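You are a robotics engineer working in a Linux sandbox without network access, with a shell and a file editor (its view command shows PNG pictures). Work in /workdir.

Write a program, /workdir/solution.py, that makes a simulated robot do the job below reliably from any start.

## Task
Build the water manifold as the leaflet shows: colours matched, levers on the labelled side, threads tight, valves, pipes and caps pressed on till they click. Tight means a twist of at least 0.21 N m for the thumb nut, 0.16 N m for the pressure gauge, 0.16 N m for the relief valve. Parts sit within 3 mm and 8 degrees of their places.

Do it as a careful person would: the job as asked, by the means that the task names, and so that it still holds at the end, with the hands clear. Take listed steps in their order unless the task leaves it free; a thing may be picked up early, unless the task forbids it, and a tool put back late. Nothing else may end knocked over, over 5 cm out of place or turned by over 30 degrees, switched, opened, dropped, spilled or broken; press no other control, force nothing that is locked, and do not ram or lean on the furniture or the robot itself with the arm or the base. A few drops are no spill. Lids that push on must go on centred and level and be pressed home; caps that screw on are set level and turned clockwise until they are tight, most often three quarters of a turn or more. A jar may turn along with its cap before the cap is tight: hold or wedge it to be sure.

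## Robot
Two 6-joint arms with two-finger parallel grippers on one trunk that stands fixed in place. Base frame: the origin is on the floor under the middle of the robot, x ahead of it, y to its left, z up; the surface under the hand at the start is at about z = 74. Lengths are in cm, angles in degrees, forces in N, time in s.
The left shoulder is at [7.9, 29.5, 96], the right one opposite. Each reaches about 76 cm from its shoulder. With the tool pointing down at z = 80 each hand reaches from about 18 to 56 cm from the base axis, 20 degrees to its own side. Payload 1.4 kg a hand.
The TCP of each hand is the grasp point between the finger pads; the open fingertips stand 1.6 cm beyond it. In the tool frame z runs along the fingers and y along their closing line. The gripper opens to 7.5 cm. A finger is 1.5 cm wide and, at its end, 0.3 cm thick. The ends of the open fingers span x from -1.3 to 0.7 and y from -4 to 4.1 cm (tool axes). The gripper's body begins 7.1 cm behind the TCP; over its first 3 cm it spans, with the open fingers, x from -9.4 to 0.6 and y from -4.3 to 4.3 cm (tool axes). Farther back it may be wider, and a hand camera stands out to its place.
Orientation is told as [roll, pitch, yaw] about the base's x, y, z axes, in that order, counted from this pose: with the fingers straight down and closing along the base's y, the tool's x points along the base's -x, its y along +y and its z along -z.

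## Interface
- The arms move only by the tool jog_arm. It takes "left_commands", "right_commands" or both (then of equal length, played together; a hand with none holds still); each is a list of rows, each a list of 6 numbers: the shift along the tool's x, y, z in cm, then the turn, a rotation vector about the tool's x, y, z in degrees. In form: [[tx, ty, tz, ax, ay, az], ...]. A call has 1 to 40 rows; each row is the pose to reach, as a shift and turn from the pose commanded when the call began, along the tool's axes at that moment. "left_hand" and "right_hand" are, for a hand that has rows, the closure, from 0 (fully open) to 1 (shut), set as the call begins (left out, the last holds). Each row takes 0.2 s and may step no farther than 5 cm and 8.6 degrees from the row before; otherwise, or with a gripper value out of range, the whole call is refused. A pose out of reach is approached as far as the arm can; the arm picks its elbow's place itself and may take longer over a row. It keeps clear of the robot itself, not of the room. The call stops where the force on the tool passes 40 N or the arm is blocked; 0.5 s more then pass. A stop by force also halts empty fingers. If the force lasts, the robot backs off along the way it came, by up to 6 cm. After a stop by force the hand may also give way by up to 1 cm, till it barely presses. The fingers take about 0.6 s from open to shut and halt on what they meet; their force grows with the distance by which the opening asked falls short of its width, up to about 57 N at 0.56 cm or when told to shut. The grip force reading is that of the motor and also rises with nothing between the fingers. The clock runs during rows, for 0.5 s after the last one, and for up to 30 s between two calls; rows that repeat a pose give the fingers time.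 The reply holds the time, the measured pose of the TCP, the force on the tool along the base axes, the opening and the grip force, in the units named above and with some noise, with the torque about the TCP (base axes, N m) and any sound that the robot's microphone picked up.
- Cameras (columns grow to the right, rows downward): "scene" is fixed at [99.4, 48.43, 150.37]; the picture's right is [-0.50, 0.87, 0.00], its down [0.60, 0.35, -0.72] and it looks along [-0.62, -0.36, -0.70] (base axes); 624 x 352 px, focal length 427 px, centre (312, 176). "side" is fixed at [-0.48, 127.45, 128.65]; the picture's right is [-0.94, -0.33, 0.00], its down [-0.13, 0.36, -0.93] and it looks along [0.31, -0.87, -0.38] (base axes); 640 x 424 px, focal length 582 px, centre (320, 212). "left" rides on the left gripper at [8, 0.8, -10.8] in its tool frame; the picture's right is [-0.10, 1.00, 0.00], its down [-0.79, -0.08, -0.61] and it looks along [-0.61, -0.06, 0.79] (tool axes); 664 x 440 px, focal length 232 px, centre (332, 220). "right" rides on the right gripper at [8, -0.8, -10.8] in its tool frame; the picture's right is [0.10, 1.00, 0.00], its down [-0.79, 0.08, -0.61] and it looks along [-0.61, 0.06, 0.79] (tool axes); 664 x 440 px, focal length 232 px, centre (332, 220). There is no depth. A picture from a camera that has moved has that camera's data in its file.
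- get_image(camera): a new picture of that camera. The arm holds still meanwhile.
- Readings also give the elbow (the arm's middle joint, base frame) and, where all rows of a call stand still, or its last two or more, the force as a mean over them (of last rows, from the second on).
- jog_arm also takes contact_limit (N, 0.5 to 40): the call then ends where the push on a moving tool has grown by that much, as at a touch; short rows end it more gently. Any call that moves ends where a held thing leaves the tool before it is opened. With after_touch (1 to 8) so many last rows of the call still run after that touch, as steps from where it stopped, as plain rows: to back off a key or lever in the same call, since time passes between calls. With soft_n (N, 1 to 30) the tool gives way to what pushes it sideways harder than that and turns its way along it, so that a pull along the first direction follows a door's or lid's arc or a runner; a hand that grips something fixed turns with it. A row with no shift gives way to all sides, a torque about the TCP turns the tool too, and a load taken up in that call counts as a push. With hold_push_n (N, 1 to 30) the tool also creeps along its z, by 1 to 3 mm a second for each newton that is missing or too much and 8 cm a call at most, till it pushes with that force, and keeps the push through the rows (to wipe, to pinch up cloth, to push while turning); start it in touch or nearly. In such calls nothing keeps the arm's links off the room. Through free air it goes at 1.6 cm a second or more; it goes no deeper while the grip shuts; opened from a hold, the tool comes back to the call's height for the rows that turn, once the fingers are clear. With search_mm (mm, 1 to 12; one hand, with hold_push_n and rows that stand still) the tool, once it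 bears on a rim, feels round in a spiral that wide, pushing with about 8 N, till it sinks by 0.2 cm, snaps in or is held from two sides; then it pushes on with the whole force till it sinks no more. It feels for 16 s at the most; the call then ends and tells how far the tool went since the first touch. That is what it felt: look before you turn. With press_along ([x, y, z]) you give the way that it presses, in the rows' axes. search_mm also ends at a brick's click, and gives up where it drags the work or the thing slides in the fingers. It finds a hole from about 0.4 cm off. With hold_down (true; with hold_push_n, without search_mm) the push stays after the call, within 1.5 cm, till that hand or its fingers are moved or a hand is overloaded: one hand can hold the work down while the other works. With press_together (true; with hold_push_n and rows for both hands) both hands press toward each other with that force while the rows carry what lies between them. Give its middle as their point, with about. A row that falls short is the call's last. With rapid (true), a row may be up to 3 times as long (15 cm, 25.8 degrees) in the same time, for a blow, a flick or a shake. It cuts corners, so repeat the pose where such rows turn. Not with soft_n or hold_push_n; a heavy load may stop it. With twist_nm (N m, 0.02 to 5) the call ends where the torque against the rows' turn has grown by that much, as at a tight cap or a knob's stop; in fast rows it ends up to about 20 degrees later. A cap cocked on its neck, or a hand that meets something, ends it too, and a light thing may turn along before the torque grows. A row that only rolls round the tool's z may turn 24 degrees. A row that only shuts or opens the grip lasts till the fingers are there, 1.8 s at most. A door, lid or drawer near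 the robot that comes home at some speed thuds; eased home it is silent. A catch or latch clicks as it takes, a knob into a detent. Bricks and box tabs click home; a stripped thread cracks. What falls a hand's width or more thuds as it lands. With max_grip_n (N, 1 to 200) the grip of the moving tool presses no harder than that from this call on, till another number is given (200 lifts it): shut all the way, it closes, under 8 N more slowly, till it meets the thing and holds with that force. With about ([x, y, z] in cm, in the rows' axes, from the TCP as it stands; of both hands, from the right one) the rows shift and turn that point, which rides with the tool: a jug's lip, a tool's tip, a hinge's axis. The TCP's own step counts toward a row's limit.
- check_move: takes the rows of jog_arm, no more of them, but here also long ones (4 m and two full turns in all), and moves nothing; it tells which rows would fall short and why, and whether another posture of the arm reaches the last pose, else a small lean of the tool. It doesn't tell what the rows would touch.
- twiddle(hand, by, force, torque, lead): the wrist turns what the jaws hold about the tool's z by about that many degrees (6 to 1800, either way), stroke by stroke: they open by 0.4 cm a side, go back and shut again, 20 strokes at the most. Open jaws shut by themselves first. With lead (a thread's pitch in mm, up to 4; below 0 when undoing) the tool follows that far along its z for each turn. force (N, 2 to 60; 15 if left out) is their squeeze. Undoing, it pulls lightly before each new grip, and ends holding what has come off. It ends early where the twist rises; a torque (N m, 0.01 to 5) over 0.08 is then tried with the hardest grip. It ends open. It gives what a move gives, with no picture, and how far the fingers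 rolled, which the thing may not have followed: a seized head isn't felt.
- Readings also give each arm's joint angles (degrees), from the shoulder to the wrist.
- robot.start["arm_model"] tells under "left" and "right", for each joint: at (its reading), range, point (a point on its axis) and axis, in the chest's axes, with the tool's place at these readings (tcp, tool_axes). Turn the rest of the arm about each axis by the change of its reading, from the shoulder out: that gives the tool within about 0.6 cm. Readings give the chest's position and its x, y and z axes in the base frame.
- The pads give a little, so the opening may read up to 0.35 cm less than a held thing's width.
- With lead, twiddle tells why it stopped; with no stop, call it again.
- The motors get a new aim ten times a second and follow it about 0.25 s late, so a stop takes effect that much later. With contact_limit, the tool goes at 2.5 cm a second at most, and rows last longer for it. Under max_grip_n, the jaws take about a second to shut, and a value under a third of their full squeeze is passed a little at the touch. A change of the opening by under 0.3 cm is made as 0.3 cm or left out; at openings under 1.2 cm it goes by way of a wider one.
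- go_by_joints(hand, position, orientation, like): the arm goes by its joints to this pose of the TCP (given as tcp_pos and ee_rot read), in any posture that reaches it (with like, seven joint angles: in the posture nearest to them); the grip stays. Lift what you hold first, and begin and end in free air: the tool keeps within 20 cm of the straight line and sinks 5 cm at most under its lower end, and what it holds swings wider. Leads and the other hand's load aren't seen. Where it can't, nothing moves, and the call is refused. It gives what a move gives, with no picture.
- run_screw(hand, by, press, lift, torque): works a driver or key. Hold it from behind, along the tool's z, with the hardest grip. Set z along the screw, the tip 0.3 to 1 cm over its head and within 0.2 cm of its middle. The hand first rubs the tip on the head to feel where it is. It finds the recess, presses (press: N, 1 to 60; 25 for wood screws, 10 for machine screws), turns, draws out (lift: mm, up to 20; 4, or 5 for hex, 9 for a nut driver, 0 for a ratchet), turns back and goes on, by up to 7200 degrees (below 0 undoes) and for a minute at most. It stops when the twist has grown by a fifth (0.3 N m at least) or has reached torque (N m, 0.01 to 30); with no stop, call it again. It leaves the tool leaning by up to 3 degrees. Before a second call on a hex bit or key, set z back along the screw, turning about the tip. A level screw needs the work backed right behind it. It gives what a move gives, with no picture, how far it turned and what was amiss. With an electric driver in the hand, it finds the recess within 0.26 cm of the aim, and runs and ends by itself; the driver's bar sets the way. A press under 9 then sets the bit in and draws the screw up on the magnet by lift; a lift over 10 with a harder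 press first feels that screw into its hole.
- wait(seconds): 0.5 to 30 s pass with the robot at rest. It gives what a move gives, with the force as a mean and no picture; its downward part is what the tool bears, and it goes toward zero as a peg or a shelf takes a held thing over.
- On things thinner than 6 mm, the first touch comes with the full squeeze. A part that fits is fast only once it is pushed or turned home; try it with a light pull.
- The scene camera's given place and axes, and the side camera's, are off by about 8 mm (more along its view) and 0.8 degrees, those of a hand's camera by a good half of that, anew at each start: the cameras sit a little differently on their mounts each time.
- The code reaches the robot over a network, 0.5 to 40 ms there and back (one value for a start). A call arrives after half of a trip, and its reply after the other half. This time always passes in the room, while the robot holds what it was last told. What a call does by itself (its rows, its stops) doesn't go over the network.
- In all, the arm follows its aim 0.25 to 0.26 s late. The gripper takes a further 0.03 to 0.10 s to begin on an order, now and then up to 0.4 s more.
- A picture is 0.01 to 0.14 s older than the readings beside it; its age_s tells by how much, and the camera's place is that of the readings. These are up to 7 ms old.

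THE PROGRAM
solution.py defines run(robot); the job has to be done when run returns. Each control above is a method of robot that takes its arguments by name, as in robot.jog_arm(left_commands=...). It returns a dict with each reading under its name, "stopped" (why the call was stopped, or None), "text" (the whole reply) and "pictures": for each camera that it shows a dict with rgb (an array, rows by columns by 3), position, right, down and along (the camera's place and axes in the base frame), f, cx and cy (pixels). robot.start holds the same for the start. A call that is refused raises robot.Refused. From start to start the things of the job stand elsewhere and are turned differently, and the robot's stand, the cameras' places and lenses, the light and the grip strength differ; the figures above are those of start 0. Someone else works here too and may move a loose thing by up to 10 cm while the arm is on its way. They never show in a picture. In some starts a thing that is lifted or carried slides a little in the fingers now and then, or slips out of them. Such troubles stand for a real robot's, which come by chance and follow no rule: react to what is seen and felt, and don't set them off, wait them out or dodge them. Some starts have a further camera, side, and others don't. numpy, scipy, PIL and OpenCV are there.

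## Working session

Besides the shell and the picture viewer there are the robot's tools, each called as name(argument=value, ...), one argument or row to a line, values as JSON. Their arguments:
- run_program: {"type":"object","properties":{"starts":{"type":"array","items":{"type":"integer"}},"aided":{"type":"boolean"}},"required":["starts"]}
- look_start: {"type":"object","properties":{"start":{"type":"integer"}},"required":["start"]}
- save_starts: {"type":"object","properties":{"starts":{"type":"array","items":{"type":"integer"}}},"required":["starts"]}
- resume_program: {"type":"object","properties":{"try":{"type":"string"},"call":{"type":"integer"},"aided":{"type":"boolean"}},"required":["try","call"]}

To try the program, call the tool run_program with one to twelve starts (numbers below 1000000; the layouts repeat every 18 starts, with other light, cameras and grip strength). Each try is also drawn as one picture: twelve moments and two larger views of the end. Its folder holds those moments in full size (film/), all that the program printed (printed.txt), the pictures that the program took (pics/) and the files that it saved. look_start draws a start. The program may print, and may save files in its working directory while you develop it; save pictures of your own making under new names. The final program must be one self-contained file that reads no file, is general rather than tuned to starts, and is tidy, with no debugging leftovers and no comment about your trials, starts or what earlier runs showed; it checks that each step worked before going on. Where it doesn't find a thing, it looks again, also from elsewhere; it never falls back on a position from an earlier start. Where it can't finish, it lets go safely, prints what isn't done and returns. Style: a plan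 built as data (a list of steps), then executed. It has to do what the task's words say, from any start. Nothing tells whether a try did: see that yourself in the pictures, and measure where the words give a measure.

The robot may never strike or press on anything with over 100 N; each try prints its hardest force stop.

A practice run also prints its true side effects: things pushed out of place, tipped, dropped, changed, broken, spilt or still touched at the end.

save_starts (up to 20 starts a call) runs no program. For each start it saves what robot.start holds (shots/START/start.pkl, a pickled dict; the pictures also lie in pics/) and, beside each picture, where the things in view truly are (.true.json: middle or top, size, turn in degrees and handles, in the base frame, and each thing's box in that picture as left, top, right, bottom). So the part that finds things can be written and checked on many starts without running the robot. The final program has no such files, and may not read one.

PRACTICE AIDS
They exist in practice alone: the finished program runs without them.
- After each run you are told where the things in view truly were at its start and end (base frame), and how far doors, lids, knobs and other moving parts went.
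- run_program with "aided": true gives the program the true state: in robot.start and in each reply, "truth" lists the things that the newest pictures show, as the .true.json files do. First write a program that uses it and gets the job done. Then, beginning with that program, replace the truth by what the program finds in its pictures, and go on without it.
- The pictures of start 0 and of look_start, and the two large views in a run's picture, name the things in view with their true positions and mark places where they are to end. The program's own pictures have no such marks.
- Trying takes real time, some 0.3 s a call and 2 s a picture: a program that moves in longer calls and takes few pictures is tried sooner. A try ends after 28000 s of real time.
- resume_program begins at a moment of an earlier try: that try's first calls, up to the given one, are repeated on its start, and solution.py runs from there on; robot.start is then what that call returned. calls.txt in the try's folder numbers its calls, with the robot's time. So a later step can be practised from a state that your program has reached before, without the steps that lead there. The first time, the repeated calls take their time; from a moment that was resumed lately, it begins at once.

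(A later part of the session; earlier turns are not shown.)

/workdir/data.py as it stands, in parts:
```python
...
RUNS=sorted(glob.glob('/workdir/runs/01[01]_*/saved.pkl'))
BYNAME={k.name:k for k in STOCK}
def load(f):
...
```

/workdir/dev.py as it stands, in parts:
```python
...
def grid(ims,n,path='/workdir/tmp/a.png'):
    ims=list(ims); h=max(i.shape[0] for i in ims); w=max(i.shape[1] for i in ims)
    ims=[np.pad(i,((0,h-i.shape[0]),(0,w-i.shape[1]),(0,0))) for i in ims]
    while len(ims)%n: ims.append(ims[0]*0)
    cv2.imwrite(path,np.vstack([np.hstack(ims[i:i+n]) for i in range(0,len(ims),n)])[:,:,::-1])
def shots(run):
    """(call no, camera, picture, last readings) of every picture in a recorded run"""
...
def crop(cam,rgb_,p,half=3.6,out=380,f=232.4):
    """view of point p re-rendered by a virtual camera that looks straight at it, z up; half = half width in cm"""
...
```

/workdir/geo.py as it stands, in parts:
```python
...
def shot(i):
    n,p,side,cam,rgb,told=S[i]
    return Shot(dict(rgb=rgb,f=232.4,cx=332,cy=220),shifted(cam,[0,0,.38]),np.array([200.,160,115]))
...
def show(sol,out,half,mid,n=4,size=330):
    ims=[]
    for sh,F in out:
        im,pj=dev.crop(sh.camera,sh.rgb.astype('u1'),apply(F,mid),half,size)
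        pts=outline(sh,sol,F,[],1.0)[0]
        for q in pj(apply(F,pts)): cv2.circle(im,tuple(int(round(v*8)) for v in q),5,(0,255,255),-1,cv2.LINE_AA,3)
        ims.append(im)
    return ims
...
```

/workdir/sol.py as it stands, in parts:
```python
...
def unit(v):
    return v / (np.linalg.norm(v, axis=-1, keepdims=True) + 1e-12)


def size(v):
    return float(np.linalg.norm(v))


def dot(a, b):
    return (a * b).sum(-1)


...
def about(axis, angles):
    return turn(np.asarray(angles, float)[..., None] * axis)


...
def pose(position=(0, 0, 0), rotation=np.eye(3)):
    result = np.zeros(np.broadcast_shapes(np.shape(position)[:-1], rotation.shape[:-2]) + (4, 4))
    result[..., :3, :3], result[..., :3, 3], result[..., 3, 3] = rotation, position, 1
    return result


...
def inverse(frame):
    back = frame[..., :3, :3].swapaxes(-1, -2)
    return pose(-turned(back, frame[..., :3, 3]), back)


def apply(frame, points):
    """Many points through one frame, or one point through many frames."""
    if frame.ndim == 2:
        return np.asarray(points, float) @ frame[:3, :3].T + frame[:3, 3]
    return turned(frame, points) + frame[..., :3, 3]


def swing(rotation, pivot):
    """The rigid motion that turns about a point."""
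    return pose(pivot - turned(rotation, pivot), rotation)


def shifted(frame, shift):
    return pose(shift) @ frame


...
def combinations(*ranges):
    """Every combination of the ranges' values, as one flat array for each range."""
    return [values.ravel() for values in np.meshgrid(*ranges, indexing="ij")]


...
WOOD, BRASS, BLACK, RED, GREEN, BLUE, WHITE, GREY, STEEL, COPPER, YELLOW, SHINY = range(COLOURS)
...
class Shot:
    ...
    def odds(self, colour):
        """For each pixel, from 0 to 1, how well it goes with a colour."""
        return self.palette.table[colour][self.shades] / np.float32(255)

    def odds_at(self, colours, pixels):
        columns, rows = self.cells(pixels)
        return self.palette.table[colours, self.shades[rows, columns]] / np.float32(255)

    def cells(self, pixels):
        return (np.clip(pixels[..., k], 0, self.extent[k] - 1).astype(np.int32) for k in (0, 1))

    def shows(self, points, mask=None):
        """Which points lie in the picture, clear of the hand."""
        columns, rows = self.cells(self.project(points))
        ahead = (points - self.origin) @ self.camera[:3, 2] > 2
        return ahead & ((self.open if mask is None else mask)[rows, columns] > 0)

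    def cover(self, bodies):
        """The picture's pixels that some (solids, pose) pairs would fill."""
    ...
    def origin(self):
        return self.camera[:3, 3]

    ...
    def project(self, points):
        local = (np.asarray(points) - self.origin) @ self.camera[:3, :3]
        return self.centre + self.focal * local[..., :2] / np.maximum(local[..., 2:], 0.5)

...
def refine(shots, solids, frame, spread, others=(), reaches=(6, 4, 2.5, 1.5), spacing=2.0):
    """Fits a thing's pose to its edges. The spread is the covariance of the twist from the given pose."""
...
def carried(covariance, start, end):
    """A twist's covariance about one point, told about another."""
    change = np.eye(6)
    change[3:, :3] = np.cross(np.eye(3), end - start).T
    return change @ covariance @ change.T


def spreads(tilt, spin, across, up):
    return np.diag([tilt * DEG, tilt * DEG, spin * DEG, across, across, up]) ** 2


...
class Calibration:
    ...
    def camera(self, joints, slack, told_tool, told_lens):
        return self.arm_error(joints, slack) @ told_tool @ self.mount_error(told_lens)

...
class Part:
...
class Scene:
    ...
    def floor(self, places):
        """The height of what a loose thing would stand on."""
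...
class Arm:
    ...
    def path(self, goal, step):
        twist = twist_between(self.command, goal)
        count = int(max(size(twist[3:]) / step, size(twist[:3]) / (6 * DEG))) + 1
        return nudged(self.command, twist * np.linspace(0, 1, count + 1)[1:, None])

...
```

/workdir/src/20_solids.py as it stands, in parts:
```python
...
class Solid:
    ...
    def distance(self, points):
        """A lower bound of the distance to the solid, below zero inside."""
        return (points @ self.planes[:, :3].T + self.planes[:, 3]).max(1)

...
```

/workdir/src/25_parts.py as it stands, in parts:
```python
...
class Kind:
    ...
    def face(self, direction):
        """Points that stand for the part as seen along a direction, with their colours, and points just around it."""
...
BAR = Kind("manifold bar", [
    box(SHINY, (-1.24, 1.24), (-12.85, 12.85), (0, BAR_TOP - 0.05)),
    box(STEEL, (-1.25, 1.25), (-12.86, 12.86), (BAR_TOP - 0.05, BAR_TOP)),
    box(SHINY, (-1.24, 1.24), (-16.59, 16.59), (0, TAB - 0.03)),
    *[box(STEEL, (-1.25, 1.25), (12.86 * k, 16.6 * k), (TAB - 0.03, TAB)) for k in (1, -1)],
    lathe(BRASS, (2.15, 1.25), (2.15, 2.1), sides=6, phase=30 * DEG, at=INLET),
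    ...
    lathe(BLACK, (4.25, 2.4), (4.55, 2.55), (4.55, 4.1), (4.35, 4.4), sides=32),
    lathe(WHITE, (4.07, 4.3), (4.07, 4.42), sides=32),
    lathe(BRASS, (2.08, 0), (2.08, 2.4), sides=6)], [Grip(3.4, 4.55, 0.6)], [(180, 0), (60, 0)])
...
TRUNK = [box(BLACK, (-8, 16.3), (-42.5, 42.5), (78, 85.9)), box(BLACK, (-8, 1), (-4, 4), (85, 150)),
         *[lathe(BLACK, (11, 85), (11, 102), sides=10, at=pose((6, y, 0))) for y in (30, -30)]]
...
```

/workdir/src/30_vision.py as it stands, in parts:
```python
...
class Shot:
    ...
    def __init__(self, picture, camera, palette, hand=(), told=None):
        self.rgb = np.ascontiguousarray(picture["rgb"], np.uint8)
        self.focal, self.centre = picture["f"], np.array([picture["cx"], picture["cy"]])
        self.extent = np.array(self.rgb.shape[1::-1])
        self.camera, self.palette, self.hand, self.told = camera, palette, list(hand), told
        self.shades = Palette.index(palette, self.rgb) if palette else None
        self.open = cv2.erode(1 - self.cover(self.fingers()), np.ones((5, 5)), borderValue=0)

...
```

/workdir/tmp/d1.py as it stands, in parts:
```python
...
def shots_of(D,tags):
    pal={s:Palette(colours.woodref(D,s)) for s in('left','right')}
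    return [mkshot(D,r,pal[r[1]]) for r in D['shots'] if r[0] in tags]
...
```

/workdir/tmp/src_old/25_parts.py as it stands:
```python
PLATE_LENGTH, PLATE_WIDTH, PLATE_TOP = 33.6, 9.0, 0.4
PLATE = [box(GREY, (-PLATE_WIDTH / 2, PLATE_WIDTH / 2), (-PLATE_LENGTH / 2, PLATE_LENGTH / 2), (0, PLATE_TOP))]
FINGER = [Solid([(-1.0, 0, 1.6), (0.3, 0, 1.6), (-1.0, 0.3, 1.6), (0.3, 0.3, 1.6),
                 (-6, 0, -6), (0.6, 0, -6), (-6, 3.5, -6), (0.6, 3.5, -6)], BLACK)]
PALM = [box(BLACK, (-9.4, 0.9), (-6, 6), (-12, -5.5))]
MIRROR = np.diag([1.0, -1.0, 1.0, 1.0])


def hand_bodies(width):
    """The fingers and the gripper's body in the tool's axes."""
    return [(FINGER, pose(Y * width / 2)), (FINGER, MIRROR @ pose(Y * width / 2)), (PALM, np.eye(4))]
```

```bash
cd /workdir && for f in colours.py data.py dev.py rec.py tmp/d1.py tmp/capture2.py py build.sh; do echo "#### $f"; cat $f; done; ls runs
```

```text
#### colours.py
"""offline: collect labelled pixels and fit the colour table"""
from data import *
import sys,os
rng=np.random.default_rng(0)
class Null:
    def odds(s,rgb): return None
def woodref(D,side):
    W=[]
    for r in D['shots']:
        if r[1]!=side or r[0]!='cal': continue
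        sh=mkshot(D,r,Null()); xs,ys=combinations(np.arange(-18,10,.5),np.arange(-50,50,.5)); q=sh.project(apply(D['plate'],np.c_[xs,ys,0*xs]))[None]
        ok=sh.sample(sh.open,q)[0]>.99; c=sh.sample(sh.rgb,q)[0][ok]; W.append(c[c[:,0]>1.3*c[:,2]])
    return np.median(np.vstack(W),0)
def feats(rgb,wood):
    l=np.log(rgb+6.)-np.log(wood+6.); return np.stack([l[...,0],l[...,1]-l[...,0],l[...,2]-l[...,0]],-1)
def collect(D,bodies,unknown,full):
    out=[]; wood={s:woodref(D,s) for s in('left','right')}
    for r in D['shots']:
        sh=mkshot(D,r,Null()); F=feats(cv2.GaussianBlur(sh.rgb,(0,0),.6),wood[r[1]])
        allb=bodies+[(PLATE+STUDS,D['plate'])]
        m=cv2.dilate(sh.cover(bodies),np.ones((3,3)))*sh.open; v,u=np.nonzero(m)
        lab=np.full(m.shape,-1); dep,col=cast(allb+[(TRUNK,D['G'])],sh.origin,sh.rays(np.c_[u,v]+.5)); hit=np.isfinite(dep)
        dep2=cast([(TRUNK,D['G'])],sh.origin,sh.rays(np.c_[u,v]+.5))[0]; hit&=dep<np.minimum(dep2,42); lab[v[hit],u[hit]]=col[hit]
        blocked=cv2.dilate(np.maximum(sh.cover(unknown),sh.cover([(TRUNK,D['G'])])),np.ones((5,5)))
        pl=sh.cover([(PLATE,D['plate'])])*(1-cv2.dilate(sh.cover(bodies+[(STUDS,D['plate'])]),np.ones((5,5))))*sh.open; lab[pl>0]=GREY
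        tb=sh.cover([([box(0,(x,x+4),(y,y+8),(-.01,0)) for x in range(-22,10,4) for y in range(-56 if full else -16,56,8)],D['plate'])])
        lab[(tb*(1-cv2.dilate(sh.cover(allb),np.ones((7,7))))*sh.open)>0]=WOOD
        lab[blocked>0]=-1
        fg=sh.cover([(s[:2],f) for s,f in sh.fingers()[:2]]); 
        for c in range(11):
            mk=cv2.erode((lab==c).astype('u1'),np.ones((3,3) if c in(RED,GREEN,BLUE,WHITE,COPPER) else (5,5)))>0; p=F[mk]
            if c==BLACK: q=F[cv2.erode(fg,np.ones((5,5)))>0]; p=np.vstack([p,q[rng.choice(len(q),100)]])
            if len(p): p=p[rng.choice(len(p),min(len(p),1500 if c==WOOD else 500),replace=False)]; out.append(np.c_[p,np.full(len(p),c)])
    return np.vstack(out)
def gmm(x,k,floor=np.diag([.08,.02,.03])**2):
    x=x[rng.choice(len(x),min(len(x),15000),replace=False)]
    order=np.argsort(x[:,0]); R=np.zeros((len(x),k)); R[order,np.arange(len(x))*k//len(x)]=1
    for it in range(60):
        w=R.sum(0); mu=R.T@x/w[:,None]; C=[((x-m).T*r)@(x-m)/ww+floor for m,r,ww in zip(mu,R.T,w)]; w=w/w.sum()
        L=np.array([ww*np.exp(-.5*dot((x-m)@np.linalg.inv(c),x-m))/np.sqrt(np.linalg.det(c))/15.75 for ww,m,c in zip(w,mu,C)]).T
        R=L/(L.sum(1,keepdims=True)+(.004*np.median(L.sum(1))))
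    return w,mu,C
NAMES='WOOD BRASS BLACK RED GREEN BLUE WHITE GREY STEEL COPPER YELLOW'.split()
def plot(P):
    pal=[(200,150,100),(255,200,0),(0,0,0),(255,0,0),(0,180,0),(0,0,255),(255,0,255),(120,120,120),(0,220,220),(160,60,0),(150,150,0)]
    ims=[np.full((600,660,3),255,'u1') for _ in range(2)]; P=P[rng.permutation(len(P))]
    for c in range(11):
        for p in P[P[:,3]==c][:4000]:
            for im,(a,b) in zip(ims,((330+p[2]*200,200-p[0]*170),(330+p[2]*200,330-p[1]*200))):
                if 0<=a<660 and 0<=b<600: im[int(b),int(a)]=pal[c]
    import dev; dev.grid(ims,2)
if __name__=='__main__':
    P=[]
    for f in RUNS:
        D=load(f); ff=f.replace('saved','found')
        if os.path.exists(ff):
            bodies=[(BYNAME[n].solids,F) for n,F in pickle.load(open(ff,'rb'))]; P.append(collect(D,bodies,[],True))
        else:
            bodies=[(k.solids,F) for k,c,F,x in D['true'] if F is not None]
            unknown=[([box(0,(-3.5,3.5),(-3.5,3.5),(-1,1.5))],pose(c)) for k,c,F,x in D['true'] if F is None]
            P.append(collect(D,bodies,unknown,False))
    P=np.vstack(P); np.save('tmp/pix.npy',P); print([(n,int((P[:,3]==c).sum())) for c,n in enumerate(NAMES)]); plot(P)
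    COUNT=dict(WOOD=3,BRASS=4,BLACK=3,RED=2,GREEN=2,BLUE=2,WHITE=2,GREY=2,STEEL=2,COPPER=3,YELLOW=2)
    lines=[]
    for c,n in enumerate(NAMES):
        x=P[P[:,3]==c,:3]
        if n=='STEEL': x=x[x[:,2]>.15]
        if n=='YELLOW' and not len(x): x=rng.normal(size=(3000,3))*[.15,.04,.2]+[.15,0,-.9]
        for w,m,C in zip(*gmm(x,COUNT[n])):
            Lc=np.linalg.cholesky(C); v=[w,*m,*Lc[np.tril_indices(3)]]
            lines.append(f"    ({n}, "+", ".join(f"{a:.2f}" if k<4 else f"{a:.3f}" for k,a in enumerate(v))+"),")
    open('src/27_colours.py','w').write('''# Each colour is a mixture of Gaussians over log red, log green/red and log blue/red, all relative to the table's
# wood. A row holds the colour, a weight, the mean and the lower triangle of the covariance's square root.
SHADES = [
'''+"\n".join(lines).replace("-0.000","0.000").replace("-0.00,","0.00,")+"\n]\n\n\n")
#### data.py
"""offline picture sets"""
import pickle,glob,numpy as np
from sol import *
np.set_printoptions(precision=2,suppress=True,linewidth=170)
RUNS=sorted(glob.glob('/workdir/runs/01[01]_*/saved.pkl'))
BYNAME={k.name:k for k in STOCK}
def load(f):
    D=pickle.load(open(f,'rb')); t=D['truth']; G=D['plate']@inverse(pose([*t[0]['centre'][:2],74])); D['G']=G; D['true']=[]
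    for x in t[1:]:
        k=BYNAME[x['name']]; c=np.array(x['centre']); F=None
        if x['tilt']<5:
            R=about(Z,(x['yaw']+90)*DEG); off=.54 if 'lever' in k.name else 1.27 if k is BAR else 0
            F=G@pose(c+R@[off,0,0]-Z*(c[2]-x['foot_top_z'][0]),R)
        D['true'].append((k,apply(G,c),F,x))
    return D
def mkshot(D,rec,palette):
    t,s,rgb,cam,w,told=rec
    hand=[(solids,inverse(D['lens'][s])@frame) for solids,frame in hand_bodies(w)]
    return Shot(dict(rgb=rgb,f=232.4,cx=332,cy=220),cam.copy(),palette,hand,told)
#### dev.py
import numpy as np, json, cv2, pickle
def loadpic(path):
    d=json.load(open(path.replace('.png','.json'))); d={k:(np.array(v) if isinstance(v,list) else v) for k,v in d.items()}
    d['rgb']=cv2.imread(path)[:,:,::-1].copy(); return d
def ray(c,u,v):
    d=c['along']+c['right']*(u-c['cx'])/c['f']+c['down']*(v-c['cy'])/c['f']; return d/np.linalg.norm(d)
def hit(c,u,v,z):
    d=ray(c,u,v); return c['position']+d*(z-c['position'][2])/d[2]
def tri(obs):
    A=np.zeros((3,3));b=np.zeros(3)
    for c,u,v in obs:
        d=ray(c,u,v);M=np.eye(3)-np.outer(d,d);A+=M;b+=M@c['position']
    return np.linalg.solve(A,b)
def proj(c,P):
    P=np.atleast_2d(P)-c['position']; z=P@c['along']
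    return np.stack([c['cx']+c['f']*(P@c['right'])/z, c['cy']+c['f']*(P@c['down'])/z],-1)
def grid(ims,n,path='/workdir/tmp/a.png'):
    ims=list(ims); h=max(i.shape[0] for i in ims); w=max(i.shape[1] for i in ims)
    ims=[np.pad(i,((0,h-i.shape[0]),(0,w-i.shape[1]),(0,0))) for i in ims]
    while len(ims)%n: ims.append(ims[0]*0)
    cv2.imwrite(path,np.vstack([np.hstack(ims[i:i+n]) for i in range(0,len(ims),n)])[:,:,::-1])
def shots(run):
    """(call no, camera, picture, last readings) of every picture in a recorded run"""
    import rec
    out=[];last=None
    import glob,os
    files={}
    for f in sorted(glob.glob(run+'/pics/*.png'),key=lambda f:int(os.path.basename(f).split('_')[0])):
        files.setdefault(os.path.basename(f)[:-4].split('_')[1],[]).append(f)
    for cam in files:
        k=sum(cam in r['pictures'] for n,name,kw,r in rec.load(run)); files[cam]=files[cam][-k:] if k else []
    for n,name,kw,r in rec.load(run):
        if 'left_tcp_pos' in r: last=r
        for cam,p in r['pictures'].items():
            p=dict(p); p['path']=files[cam].pop(0); p['truth']=r.get('truth'); out.append((n,cam,p,last))
    return out
def rgb(p): return cv2.imread(p['path'])[:,:,::-1].copy()
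def crop(cam,rgb_,p,half=3.6,out=380,f=232.4):
    """view of point p re-rendered by a virtual camera that looks straight at it, z up; half = half width in cm"""
    o=cam[:3,3]; d=np.array(p)-o; dist=np.linalg.norm(d); z=d/dist; x=np.cross(z,[0,0,1]); x/=np.linalg.norm(x); y=np.cross(z,x)
    V=np.eye(4); V[:3,:3]=np.c_[x,y,z]; V[:3,3]=o; F=out/2/half*dist
    u,v=np.meshgrid(np.arange(out)+.5-out/2,np.arange(out)+.5-out/2); r=np.dstack([u/F,v/F,np.ones_like(u)])@(cam[:3,:3].T@V[:3,:3]).T
    im=cv2.remap(rgb_,(332-.5+f*r[...,0]/r[...,2]).astype('f4'),(220-.5+f*r[...,1]/r[...,2]).astype('f4'),cv2.INTER_CUBIC)
    def pj(P):
        Q=(np.atleast_2d(P)-o)@V[:3,:3]; return out/2-.5+F*Q[:,:2]/Q[:,2:]
    return np.ascontiguousarray(im),pj
#### rec.py
"""Recording wrapper used while developing."""
import pickle, numpy as np
class Rec:
    def __init__(s, robot):
        s.r=robot; s.Refused=robot.Refused; s.start=robot.start; s.f=open('log.pkl','wb'); s.n=0
        s.dump('start',{},robot.start)
    def dump(s,name,kw,r):
        r=dict(r)
        r['pictures']={c:{k:v for k,v in p.items() if k!='rgb'} for c,p in r.get('pictures',{}).items()}
        pickle.dump((s.n,name,kw,r),s.f); s.f.flush()
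    def __getattr__(s,name):
        fn=getattr(s.r,name)
        def call(**kw):
            s.n+=1
            try: r=fn(**kw)
            except s.Refused as e:
                pickle.dump((s.n,name,kw,{'refused':str(e),'pictures':{}}),s.f); raise
            s.dump(name,kw,r); return r
        return call
def load(d):
    out=[]
    with open(d+'/log.pkl','rb') as f:
        while True:
            try: out.append(pickle.load(f))
            except EOFError: return out
#### tmp/d1.py
from data import *
import time,dev,sys,colours
def scene_of(D):
    sc=Scene(); sc.plate=D['plate']; sc.trunk=D['G']; sc.trays={s:D['plate']@pose([-5.5,32.5*s,0]) for s in(1,-1)}; return sc
def shots_of(D,tags):
    pal={s:Palette(colours.woodref(D,s)) for s in('left','right')}
    return [mkshot(D,r,pal[r[1]]) for r in D['shots'] if r[0] in tags]
if __name__=='__main__':
  for f in RUNS:
    D=load(f); sc=scene_of(D); shots=shots_of(D,('survey',)); t=time.time()
    found=find_parts(shots,sc,STOCK,apply(sc.plate,(-3,0,0)),(21,60),[])
    print(f[-18:-10],len(found),round(time.time()-t,1),'missing',[k.name for k in STOCK if sum(p.kind is k for p in found)<STOCK[k]],'min share',min((round(p.share,2),p.kind.name) for p in found))
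    E=[]
    for k,c,F,x in D['true']:
        off={True:[-.54,0,2.5],False:k.middle}['lever' in k.name] if k is not BAR else [-1.27,0,2.15]
        d=min([apply(p.frame,off)-c for p in found if p.kind is k] or [np.ones(3)*99],key=size); E.append(d)
        if size(d)>.5: print('   ',k.name,x['tilt'],d)
    print('  rms',np.sqrt(np.median(np.array(E)**2,0))*1.48,'mean',np.median(E,0))
    pickle.dump([(p.kind.name,p.frame) for p in found],open(f.replace('saved','found0'),'wb'))
#### tmp/capture2.py
import sys; sys.path.insert(0,'/workdir')
import rec, pickle, time, traceback
from sol import *
np.set_printoptions(precision=2,suppress=True,linewidth=170)
LOG=open('dbg.txt','w')
def log(*a): print(*a,file=LOG,flush=True)
def run(robot):
    robot=rec.Rec(robot); scene=Scene(); saved=[]; tag=['']
    look=Arm.look
    def spy(arm):
        sh=look(arm); saved.append([tag[0],arm.side,sh,sh.camera,arm.width]); return sh
    Arm.look=spy
    try:
        arms=[Arm(robot,s,scene) for s in('left','right')]
        for arm in arms: park(arm)
        for arm in arms:
            tag[0]='cal'; k=len(saved); t=time.process_time(); f=calibrate(arm,scene)
            log(arm.side,'fingers',f.hits,f.share,twist_between(arm.told_lens,arm.lens)*np.r_[[1/DEG]*3,1,1,1],time.process_time()-t)
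            for _,_,sh,before,_ in saved[k:]:
                d=twist_between(before,sh.camera); log(' ',d[:3]/DEG,d[3:],sh.told[0]/DEG)
            log(arm.calibration.values*np.r_[[1/DEG]*3,1,1,1,[1/DEG]*11,1,1,1])
            park(arm)
        place_trunk(arms,scene); log('plate in base',(inverse(scene.trunk)@scene.plate)[:2,3],heading(inverse(scene.trunk)@scene.plate)/DEG,robot.start['truth'][0]['centre'])
        for arm in arms:
            tag[0]='survey'
            for x,y in SURVEY: arm.look_at(apply(scene.plate,(x,y*arm.sign,0)),27)
            tag[0]='close'
            for (x,y),d in zip([(-14,28),(-12,42),(-4,40),(3,28),(4,40),(-15,8)],[(0.4,0,-1),(0,.5,-1),(0.2,0,-1),(.6,0,-1),(.5,-.4,-1),(.7,0,-1)]):
                arm.look_at(apply(scene.plate,(x,y*arm.sign,2)),20,np.array(d))
            park(arm)
    except Exception: log(traceback.format_exc())
    pickle.dump(dict(plate=scene.plate,truth=robot.start['truth'],lens={a.side:a.lens for a in arms},cal={a.side:a.calibration.values for a in arms},
        shots=[(t,s,sh.rgb.astype('u1'),sh.camera,w,sh.told) for t,s,sh,_,w in saved]),open('saved.pkl','wb'))
#### py
#!/bin/bash
PYTHONPATH=/workdir:$PYTHONPATH OMP_NUM_THREADS=1 OPENBLAS_NUM_THREADS=1 exec python3 "$@"
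#### build.sh
#!/bin/bash
cd /workdir; cat src/*.py > sol.py; python3 -m py_compile sol.py
002_start0
003_start0
004_start0
004_start1
004_start2
005_start0
006_start0
007_start1
008_start0
009_start1
010_start1
010_start26
010_start7
011_start20
011_start21
011_start22
011_start23
011_start24
011_start27
011_start29
```

```bash
cd /workdir && sed -i 's/Null())/None)/g' colours.py && sed -i '/^class Null/,+1d' colours.py && sed -i 's/Palette.index(palette, self.rgb)/palette.index(self.rgb)/' src/30_vision.py && ./build.sh && time ./py tmp/d1.py
```

```text
0_start1 18 10.3 missing ['manifold bar'] min share (np.float64(0.32), 'pressure gauge')
    manifold bar 0 [99. 99. 99.]
    spacer sleeve 0 [ 21.33 -80.8    0.45]
    spacer sleeve 0 [ 19.67 -76.25   0.05]
    thumb nut 0 [-0.66  0.71 -0.02]
    thumb nut 0 [-1.21  0.2   0.01]
    red lever valve 90 [-0.68  0.54  0.34]
    red pipe 88 [0.41 0.23 0.28]
    test cap 0 [ 3.   16.03  0.06]
    white lever valve 0 [-0.69  0.28  0.09]
    test cap 0 [-1.12 10.99  0.06]
    green lever valve 90 [-0.56  0.63  0.42]
  rms [1.01 0.8  0.14] mean [-0.    0.23  0.09]
_start26 17 9.6 missing ['manifold bar', 'pressure gauge'] min share (np.float64(0.35), 'thumb nut')
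    manifold bar 0 [99. 99. 99.]
    spacer sleeve 0 [  5.38 -77.03   0.3 ]
    spacer sleeve 0 [ 12.73 -60.5   -0.1 ]
    test cap 0 [-0.08  5.25 -0.15]
  rms [0.2  0.47 0.15] mean [0.01 0.03 0.06]
0_start7 18 12.2 missing ['manifold bar'] min share (np.float64(0.4), 'pressure gauge')
    manifold bar 0 [99. 99. 99.]
    spacer sleeve 0 [  7.85 -60.84   0.03]
    spacer sleeve 0 [ 11.09 -55.96   0.03]
    test cap 0 [-8.9   2.06  0.01]
    red lever valve 90 [0.27 0.13 0.41]
    white pipe 0 [ 9.74  0.02 -2.89]
    test cap 0 [-8.82 13.26  0.01]
  rms [0.4  0.19 0.09] mean [0.24 0.11 0.03]
_start21 16 9.2 missing ['manifold bar', 'pressure gauge', 'relief valve'] min share (np.float64(0.34), 'test cap')
    manifold bar 0 [99. 99. 99.]
    spacer sleeve 0 [  4.27 -78.99   0.28]
    spacer sleeve 0 [  3.17 -61.76  -0.12]
    test cap 0 [ 4.92 -0.57 -0.16]
    test cap 0 [ 0.36 -9.54 -0.16]
  rms [0.19 0.15 0.17] mean [-0.06 -0.09 -0.07]
_start22 18 10.8 missing ['manifold bar'] min share (np.float64(0.44), 'thumb nut')
    manifold bar 0 [99. 99. 99.]
    spacer sleeve 0 [ 16.46 -50.33  -0.03]
    spacer sleeve 0 [ 13.69 -57.89  -0.03]
    test cap 0 [-11.35 -16.87  -0.1 ]
    test cap 0 [ 10.43 -12.74   0.06]
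    white lever valve 90 [0.78 0.45 0.35]
    test cap 0 [-0.11 -0.6  -0.1 ]
  rms [0.47 0.54 0.15] mean [-0.13 -0.26 -0.03]
_start23 17 10.8 missing ['manifold bar', 'pressure gauge'] min share (np.float64(0.37), 'test cap')
    manifold bar 0 [99. 99. 99.]
    spacer sleeve 0 [  6.21 -66.67   0.06]
    spacer sleeve 0 [ 12.8  -67.99   0.06]
    blue lever valve 90 [ 0.07 -0.09  0.52]
    test cap 0 [  4.2  -10.45  -0.34]
    test cap 0 [-6.74 -0.59  0.1 ]
  rms [0.1  0.18 0.34] mean [ 0.07 -0.09  0.17]
_start24 18 9.4 missing ['manifold bar'] min share (np.float64(0.29), 'pressure gauge')
    manifold bar 0 [99. 99. 99.]
    spacer sleeve 0 [ -1.09 -14.97   0.34]
    blue pipe 0 [-0.25 -0.49  0.07]
    red pipe 88 [-0.7  -0.48  0.01]
    white pipe 88 [-0.1  -0.57 -0.01]
  rms [0.16 0.26 0.11] mean [-0.05 -0.05 -0.01]
_start29 17 9.4 missing ['manifold bar', 'pressure gauge'] min share (np.float64(0.6), 'spacer sleeve')
    manifold bar 0 [99. 99. 99.]
    spacer sleeve 0 [ 4.98 -5.06  0.29]
    thumb nut 0 [ 5.15 16.74 -0.52]
  rms [0.15 0.09 0.18] mean [-0.02 -0.03 -0.06]
real	1m28.611s
user	1m24.875s
sys	0m1.209s
```

View /workdir/start0/pics/000_scene.png

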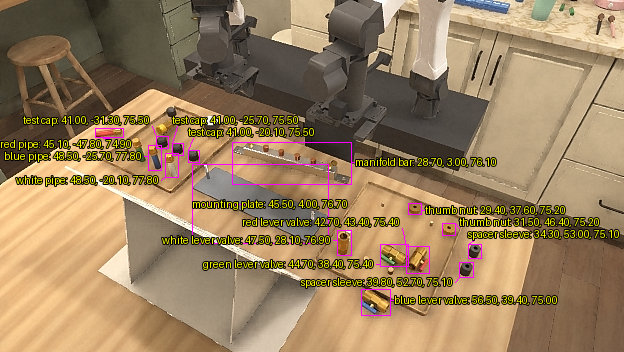

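```bash
cd /workdir && cat > show.py <<'EOF'
"""draw model outlines on shots"""
from sol import *
import dev
def draw(shot,bodies,scale=1,colour=(255,0,255),names=None):
    im=cv2.resize(shot.rgb,None,fx=scale,fy=scale,interpolation=cv2.INTER_CUBIC)
    for k,(solids,F) in enumerate(bodies):
        c=apply(F,solids[0].centre)
        if (c-shot.origin)@shot.camera[:3,2]<2: continue
        for s in solids:
            h=cv2.convexHull((shot.project(apply(F,s.corners))*scale*8-4).astype(np.int32))
            cv2.polylines(im,[h],True,colour,1,cv2.LINE_AA,3)
        if names: 
            u,v=shot.project(c)*scale
            if abs(u)<5000 and abs(v)<5000: cv2.putText(im,names[k],(int(u)+8,int(v)-8),0,.4,(0,255,255),1,cv2.LINE_AA)
    return im
def zoom(shot,bodies,p,half=4,out=330,colour=(255,0,255)):
    im,pj=dev.crop(shot.camera,shot.rgb,p,half,out,shot.focal)
    for solids,F in bodies:
        for s in solids:
            P=apply(F,s.corners)
            if ((P-shot.origin)@unit(p-shot.origin)).min()<2: continue
            h=cv2.convexHull((pj(P)*8).astype(np.int32)); cv2.polylines(im,[h],True,colour,1,cv2.LINE_AA,3)
    return im
EOF
cat > tmp/d2.py <<'EOF'
from data import *
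import sys,dev,show
sys.path.insert(0,'tmp'); import d1
f=RUNS[int(sys.argv[1])]; D=load(f); shots=d1.shots_of(D,('survey',))
found=pickle.load(open(f.replace('saved','found0'),'rb')); B=[(BYNAME[n].solids,F) for n,F in found]
dev.grid([show.draw(shots[int(k)],B,names=[n.split()[-1] for n,F in found]) for k in sys.argv[2:]],2)
EOF
./py tmp/d2.py 0 0 1 4 6 7 10
```

```text
(no output)
```

View /workdir/tmp/a.png

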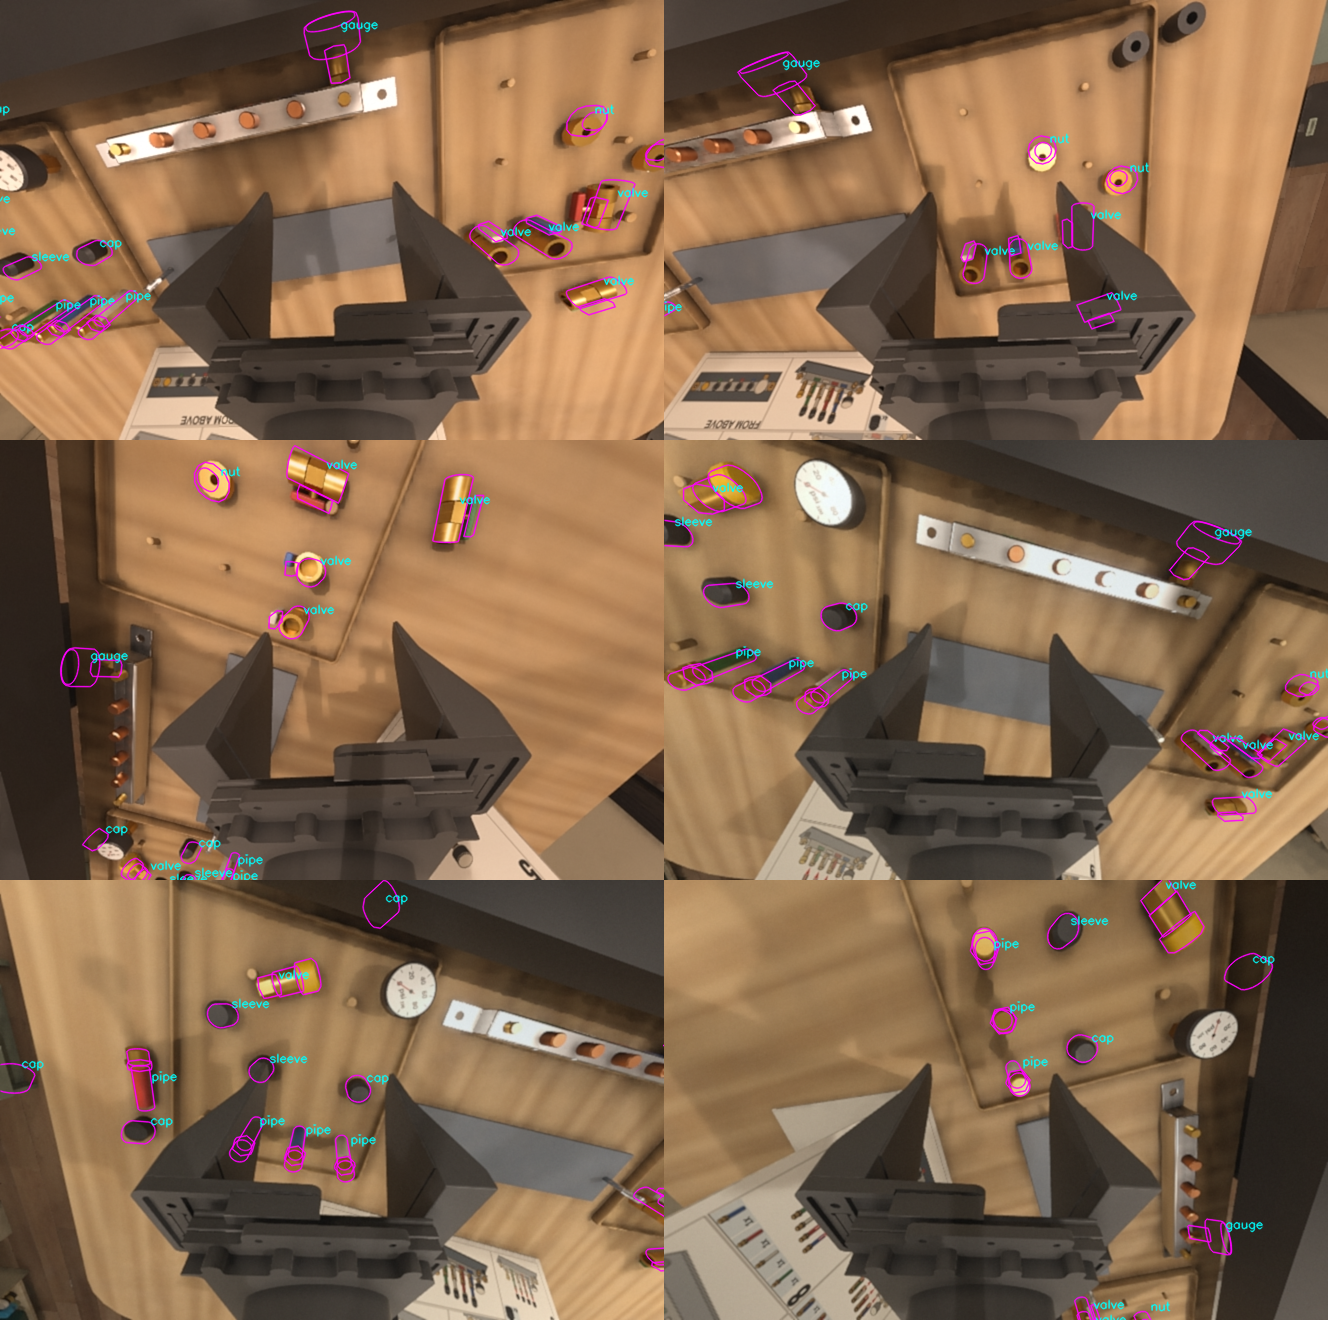

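```bash
cd /workdir && cat > tmp/d3.py <<'EOF'
from data import *
import sys,dev,show
sys.path.insert(0,'tmp'); import d1
ims=[]
for i,k in((0,6),(2,0),(4,0),(5,6)):
    D=load(RUNS[i]); sh=d1.shots_of(D,('survey',))[k]
    o=np.dstack([sh.odds(COPPER),sh.odds(STEEL),1-sh.odds(WOOD)])
    ims+=[sh.rgb[:240],(o[:240]*255).astype('u1')]
dev.grid(ims,2)
EOF
./py tmp/d3.py
```

```text
(no output)
```

View /workdir/tmp/a.png

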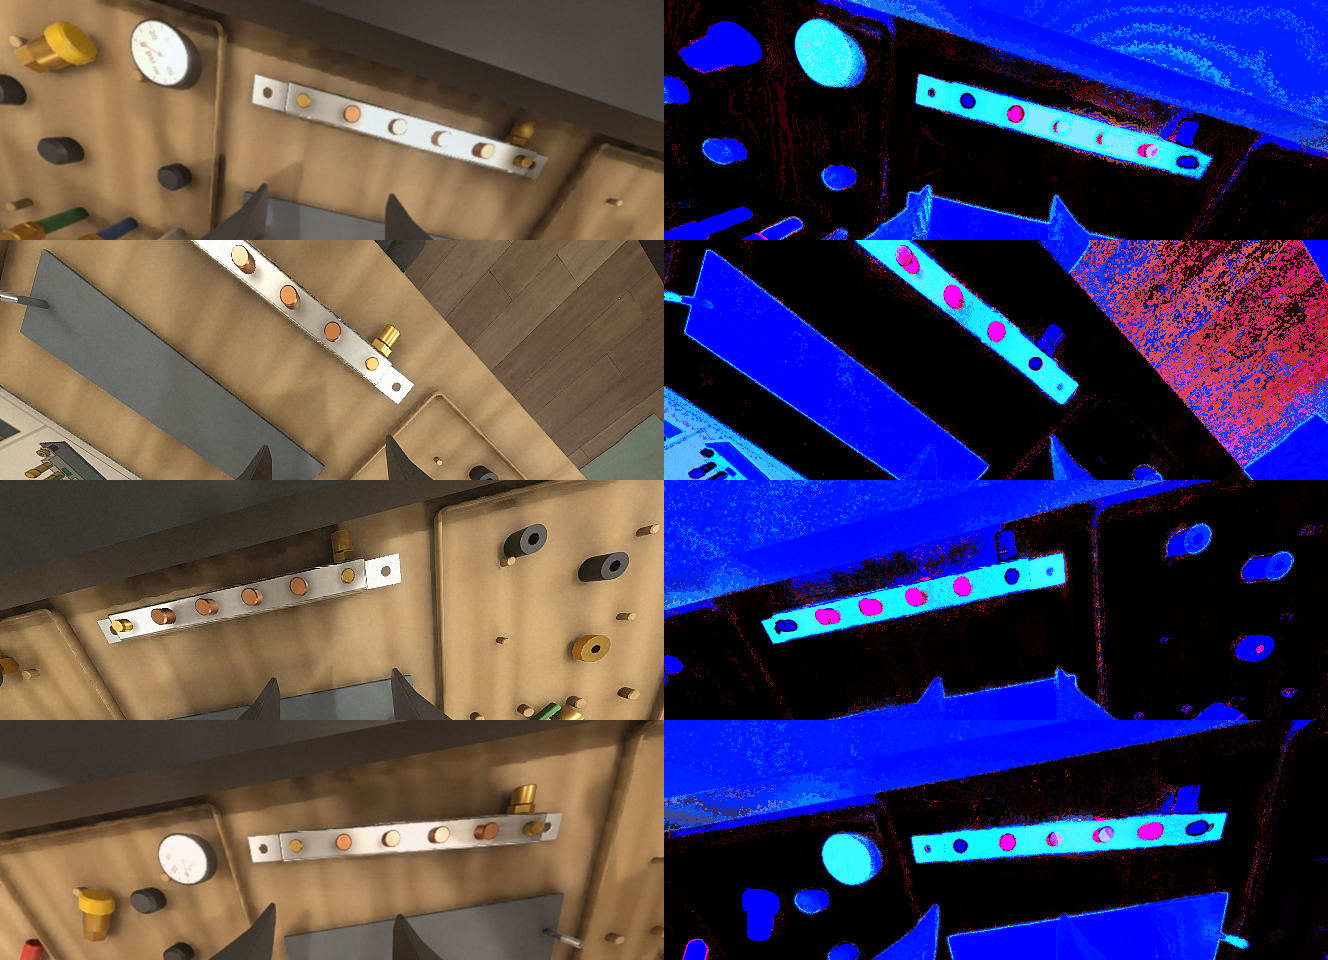

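```bash
cd /workdir && sed -i 's/\bSTEEL\b/BRIGHT/g' src/*.py colours.py && sed -i 's/lathe(WHITE, (4.07/lathe(BRIGHT, (4.07/' src/25_parts.py && cat > src/35_detect.py <<'EOF'
# ---------------------------------------------------------------- finding parts

def lattice(step, count):
    """Level shifts on a square grid, the shortest first."""
    shifts = np.c_[tuple(combinations(*[step * np.arange(-count, count + 1)] * 2, [0]))]
    return shifts[np.argsort(dot(shifts, shifts))]


def likeness(shot, kind, frame, mask, shifts=np.zeros((1, 3))):
    """How much a picture looks like a part at a pose, for each of some shifts of it.

    Gives the agreement (1 at best), the share of the part that is in view, and its area in square cm.
    """
    centre = apply(frame, kind.middle) + shifts.mean(0)
    points, colours, count, area = kind.face(unit(centre - shot.origin) @ frame[:3, :3])
    local = ((apply(frame, points) - shot.origin) @ shot.camera[:3, :3]).astype(np.float32)
    local = local + (shifts @ shot.camera[:3, :3]).astype(np.float32)[:, None]
    columns, rows = shot.cells(shot.centre + shot.focal * local[..., :2] / np.maximum(local[..., 2:], 0.5))
    shown = mask[rows, columns]
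    odds = shot.palette.table[colours, shot.shades[rows, columns]] * shown / np.float32(255)
    seen, spill = shown[:, :count].mean(1), odds[:, count:].sum(1) / (shown[:, count:].sum(1) + 1)
    return 2 * odds[:, :count].mean(1) - seen * (1 + spill * (0.6 + spill)), seen, area


def best_shots(shots, point, count=3):
    """The few pictures that show a place best."""
    near = point + np.array([[0, 0, 0], [2, 0, 0], [-2, 0, 0], [0, 2, 0], [0, -2, 0], [0, 0, 2]])
    seen = [shot for shot in shots if shot.shows(near).sum() >= 4]
    return sorted(seen, key=lambda shot: size(point - shot.origin) ** 2 / max(shot.origin[2] - point[2], 1)
                  + 5 * (~shot.shows(near)).sum())[:count]


def postures(kind):
    """The ways in which a part may rest on a floor, each with its middle over the origin."""
    count = 90 if kind is BAR else 16
    for rest in kind.rests:
        level = abs(rest[2, 2]) > 0.99
        for yaw in np.arange(1 if level and not kind.keyed else count) * 2 * math.pi / count:
            yield pose(rotation=about(Z, yaw)) @ rest


def polish(shot, kind, frame, mask):
    """Slides and turns a part on its floor till the picture fits best."""
    level = abs(frame[2, 2]) > 0.99 and not kind.keyed
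    for step in (0.25, 0.12):
        shifts = lattice(step, 2)
        turns = [0] if level else step / kind.reach * np.array([0, -1, 1, -2, 2])
        frames = [swing(about(Z, yaw), apply(frame, kind.middle)) @ frame for yaw in turns]
        scores = np.array([likeness(shot, kind, each, mask, shifts)[0] for each in frames])
        best, shift = np.unravel_index(scores.argmax(), scores.shape)
        frame = shifted(frames[best], shifts[shift])
    return frame


class Sighting:
    """A part as it may be seen in some pictures. Each picture's pose is a little off, so each has its own frame."""

    def __init__(self, kind, frame, shot, shots, masks, slack):
        self.kind, self.frames = kind, {shot: polish(shot, kind, frame, masks[shot])}
        frame, shifts = self.frames[shot], lattice(slack / 4, 4)
        for other in best_shots(shots, apply(frame, kind.middle)):
            if other is not shot:
                scores = likeness(other, kind, frame, masks[other], shifts)[0] - 0.15 * dot(shifts, shifts)
                self.frames[other] = shifted(frame, shifts[scores.argmax()])
        self.weigh(masks)

    def weigh(self, masks):
        agreement, seen, area = np.array([np.hstack(likeness(shot, self.kind, frame, masks[shot]))
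                                          for shot, frame in self.frames.items()]).T
        self.share = agreement.sum() / max(seen.sum(), 0.8, 0.5 * len(seen))
        self.worth = max(self.share, 0) ** 2 * area.mean()

    @property
    def part(self):
        return Part(self.kind, next(iter(self.frames.values())))


def proposals(shots, kind, places, masks, slack):
    """Likely sightings of a part with its middle over some of these places."""
    found, frames = [], list(postures(kind))
    tiles = np.unique(np.floor(places[:, :2] / 6), axis=0, return_inverse=True)[1].ravel()
    for tile in np.unique(tiles):
        shifts = places[tiles == tile]
        for shot in best_shots(shots, shifts.mean(0) + Z, 2):
            scores = np.array([likeness(shot, kind, frame, masks[shot], shifts)[0] for frame in frames])
            for _ in range(4):
                best, shift = np.unravel_index(scores.argmax(), scores.shape)
                if scores[best, shift] < 0.1:
                    break
                found.append(Sighting(kind, shifted(frames[best], shifts[shift]), shot, shots, masks, slack))
                alike = np.array([frame[:3, 2] @ frames[best][:3, 2] > 0.5 and (frame[:3, 0] @ frames[best][:3, 0] > 0.3
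                                                                               or not kind.keyed) for frame in frames])
                scores[np.ix_(alike, np.linalg.norm(shifts - shifts[shift], axis=1) < 1.8)] = -1
    return found


def hints(shots, masks, colour, places):
    """Which places of a level grid have this colour somewhere above them."""
    best = 0
    for height in (1.0, 2.2, 3.6):
        points = places + Z * height
        shown = np.array([shot.shows(points, masks[shot]) & (np.linalg.norm(points - shot.origin, axis=-1) < 45)
                          for shot in shots])
        odds = np.array([shot.odds_at(colour, shot.project(points)) for shot in shots])
        best = np.maximum(best, (odds * shown).sum(0) / np.maximum(shown.sum(0), 1))
    return best > 0.35


def overlap(first, second):
    """Whether two parts' solids run deep into each other."""
    if size(first.centre - second.centre) > first.kind.reach + second.kind.reach:
        return False
    for a, b in ((first, second), (second, first)):
        points = apply(inverse(b.frame) @ a.frame, np.vstack([a.kind.skin, a.kind.middle]))
        if min(solid.distance(points).min() for solid in b.kind.solids) < -0.55:
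            return True
    return False


def find_parts(shots, scene, wanted, around, span, known, slack=1.0):
    """Looks for loose parts within a span of a point. Wanted counts the kinds; known parts are left out."""
    cell = 0.45
    places = np.stack(np.meshgrid(*(around[k] + np.arange(-span[k], span[k], cell) for k in (0, 1)), [0],
                                  indexing="ij"), -1)[:, :, 0]
    places[..., 2] = scene.floor(places)
    others = [part.body for part in known] + scene.leaflet + [(TRUNK, shifted(scene.trunk, 0.8 * X))]
    masks = {shot: shot.open * (1 - shot.cover(others)) for shot in shots}
    colours = {kind: {solid.colour for solid in kind.solids} - {SHINY} for kind in wanted}
    apart = {colour: cell * ndimage.distance_transform_edt(~hints(shots, masks, colour, places))
             for colour in set().union(*colours.values())}
    candidates = []
    for kind in wanted:
        distances = np.sort([apart[colour] for colour in colours[kind]], axis=0)
        near = (distances[0] < 0.5) & (distances[:2].max(0) < kind.reach - 0.3)
        if kind is BAR:
            bright = ndimage.gaussian_filter((apart[BRIGHT] < 0.5) * (apart[COPPER] < 3.0) * 1.0, 7 / cell)
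            near = (apart[BRIGHT] < 0.5) & (bright > 0.8 * bright.max())
        candidates += proposals(shots, kind, places[near], masks, slack)
    found = []
    while candidates := [each for each in candidates if each.share > 0.25]:
        best = max(candidates, key=lambda each: each.worth)
        candidates.remove(best)
        part = best.part
        if sum(each.kind is part.kind for each in found) >= wanted[part.kind] or any(
                overlap(part, other) for other in [*known, *found]):
            continue
        part.share = best.share
        for shot in shots:
            masks[shot] = masks[shot] * (1 - shot.cover([(part.kind.solids, best.frames.get(shot, part.frame))]))
        for each in candidates:
            if size(each.part.centre - part.centre) < each.kind.reach + part.kind.reach + 4:
                each.weigh(masks)
        part.frame = refine(list(best.frames)[:1], part.kind.solids, part.frame, rest_spread(part.kind, part.frame),
                            [each.body for each in [*known, *found]], (4, 2.5, 1.5)).frame
        found.append(part)
    return found


def rest_spread(kind, frame, across=0.4, up=0.12):
    """How far a resting part may be from a rough pose."""
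    upright = abs(frame[2, 2]) > 0.99
    spin = 2 if kind is BAR else 12
    spread = spreads(0.3 if upright else 3, 0.01 if upright and not kind.keyed else spin, across, up)
    return carried(spread, apply(frame, kind.middle), frame[:3, 3])


EOF
./build.sh; sed -i 's/(21,60)/(19,57)/' tmp/d1.py; time ./py tmp/d1.py
```

```text
0_start1 19 10.2 missing [] min share (np.float64(0.31), 'test cap')
    spacer sleeve 0 [ 17.18 -85.73   0.41]
    spacer sleeve 0 [ 15.52 -81.17   0.01]
    thumb nut 0 [-1.26  0.32  0.03]
    thumb nut 0 [-0.8   0.5   0.06]
    blue lever valve 0 [-0.76  0.42  0.01]
    red lever valve 90 [-0.72  0.68  0.28]
    red pipe 88 [0.57 0.2  0.06]
    test cap 0 [4.35 4.98 0.01]
    white lever valve 0 [-0.71  0.38  0.03]
    green lever valve 90 [-0.58  0.67  0.41]
  rms [1.06 0.56 0.06] mean [0.2  0.2  0.04]
_start26 18 8.4 missing ['manifold bar'] min share (np.float64(0.38), 'test cap')
    manifold bar 0 [99. 99. 99.]
    spacer sleeve 0 [  5.35 -76.84   0.41]
    spacer sleeve 0 [ 12.71 -60.31   0.01]
    test cap 0 [-0.2   0.73  0.24]
    test cap 0 [-0.14  6.33  0.24]
    test cap 0 [-0.83 -8.39 -0.06]
  rms [0.21 0.51 0.09] mean [-0.01  0.04  0.05]
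0_start7 18 10.7 missing ['manifold bar'] min share (np.float64(0.5), 'test cap')
    manifold bar 0 [99. 99. 99.]
    spacer sleeve 0 [  7.99 -61.02   0.01]
    spacer sleeve 0 [ 11.23 -56.15   0.01]
    test cap 0 [-8.88  2.01  0.23]
    white pipe 0 [ 9.74  0.02 -2.88]
    test cap 0 [-8.8  13.21  0.23]
  rms [0.39 0.26 0.34] mean [0.07 0.09 0.06]
_start21 17 8.1 missing ['manifold bar', 'relief valve'] min share (np.float64(0.27), 'test cap')
    manifold bar 0 [99. 99. 99.]
    spacer sleeve 0 [  4.22 -78.78   0.41]
    spacer sleeve 0 [  3.12 -61.54   0.01]
    test cap 0 [ 5.   -0.85  0.23]
    test cap 0 [ 0.44 -9.82  0.23]
  rms [0.19 0.24 0.1 ] mean [ 0.11 -0.12  0.07]
_start22 19 10.8 missing [] min share (np.float64(0.51), 'thumb nut')
    manifold bar 0 [ 2.41  0.37 -0.31]
    spacer sleeve 0 [-2.87 -7.54  0.02]
    thumb nut 0 [-4.37 12.28 -0.36]
    blue pipe 0 [-0.45 -0.44  0.07]
    test cap 0 [ 0.14 -0.51  0.23]
    test cap 0 [-0.49  5.06  0.23]
    white lever valve 90 [0.76 0.44 0.35]
    white pipe 0 [-0.34 -0.43  0.05]
  rms [0.51 0.61 0.34] mean [-0.18  0.04  0.07]
_start23 19 10.0 missing [] min share (np.float64(0.3), 'test cap')
    spacer sleeve 0 [  6.26 -66.64   0.01]
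    spacer sleeve 0 [ 12.86 -67.96   0.01]
    thumb nut 0 [ 0.04 -0.59  0.06]
    test cap 0 [  4.21 -10.45  -0.41]
    test cap 0 [-6.79 -0.61 -0.05]
  rms [0.14 0.16 0.09] mean [ 0.06 -0.09  0.06]
_start24 18 8.7 missing ['manifold bar'] min share (np.float64(0.45), 'test cap')
    manifold bar 0 [99. 99. 99.]
    spacer sleeve 0 [ -1.15 -14.92   0.38]
    red pipe 88 [-0.69 -0.48 -0.01]
    white pipe 88 [-0.08 -0.59  0.04]
  rms [0.2  0.19 0.05] mean [-0.13 -0.08  0.04]
_start29 18 8.9 missing ['manifold bar'] min share (np.float64(0.34), 'test cap')
    manifold bar 0 [99. 99. 99.]
    spacer sleeve 0 [ 4.84 -5.18  0.38]
    test cap 0 [11.76 -7.65 -0.06]
  rms [0.16 0.09 0.06] mean [-0.02  0.    0.04]
real	1m21.973s
user	1m19.216s
sys	0m1.046s
```

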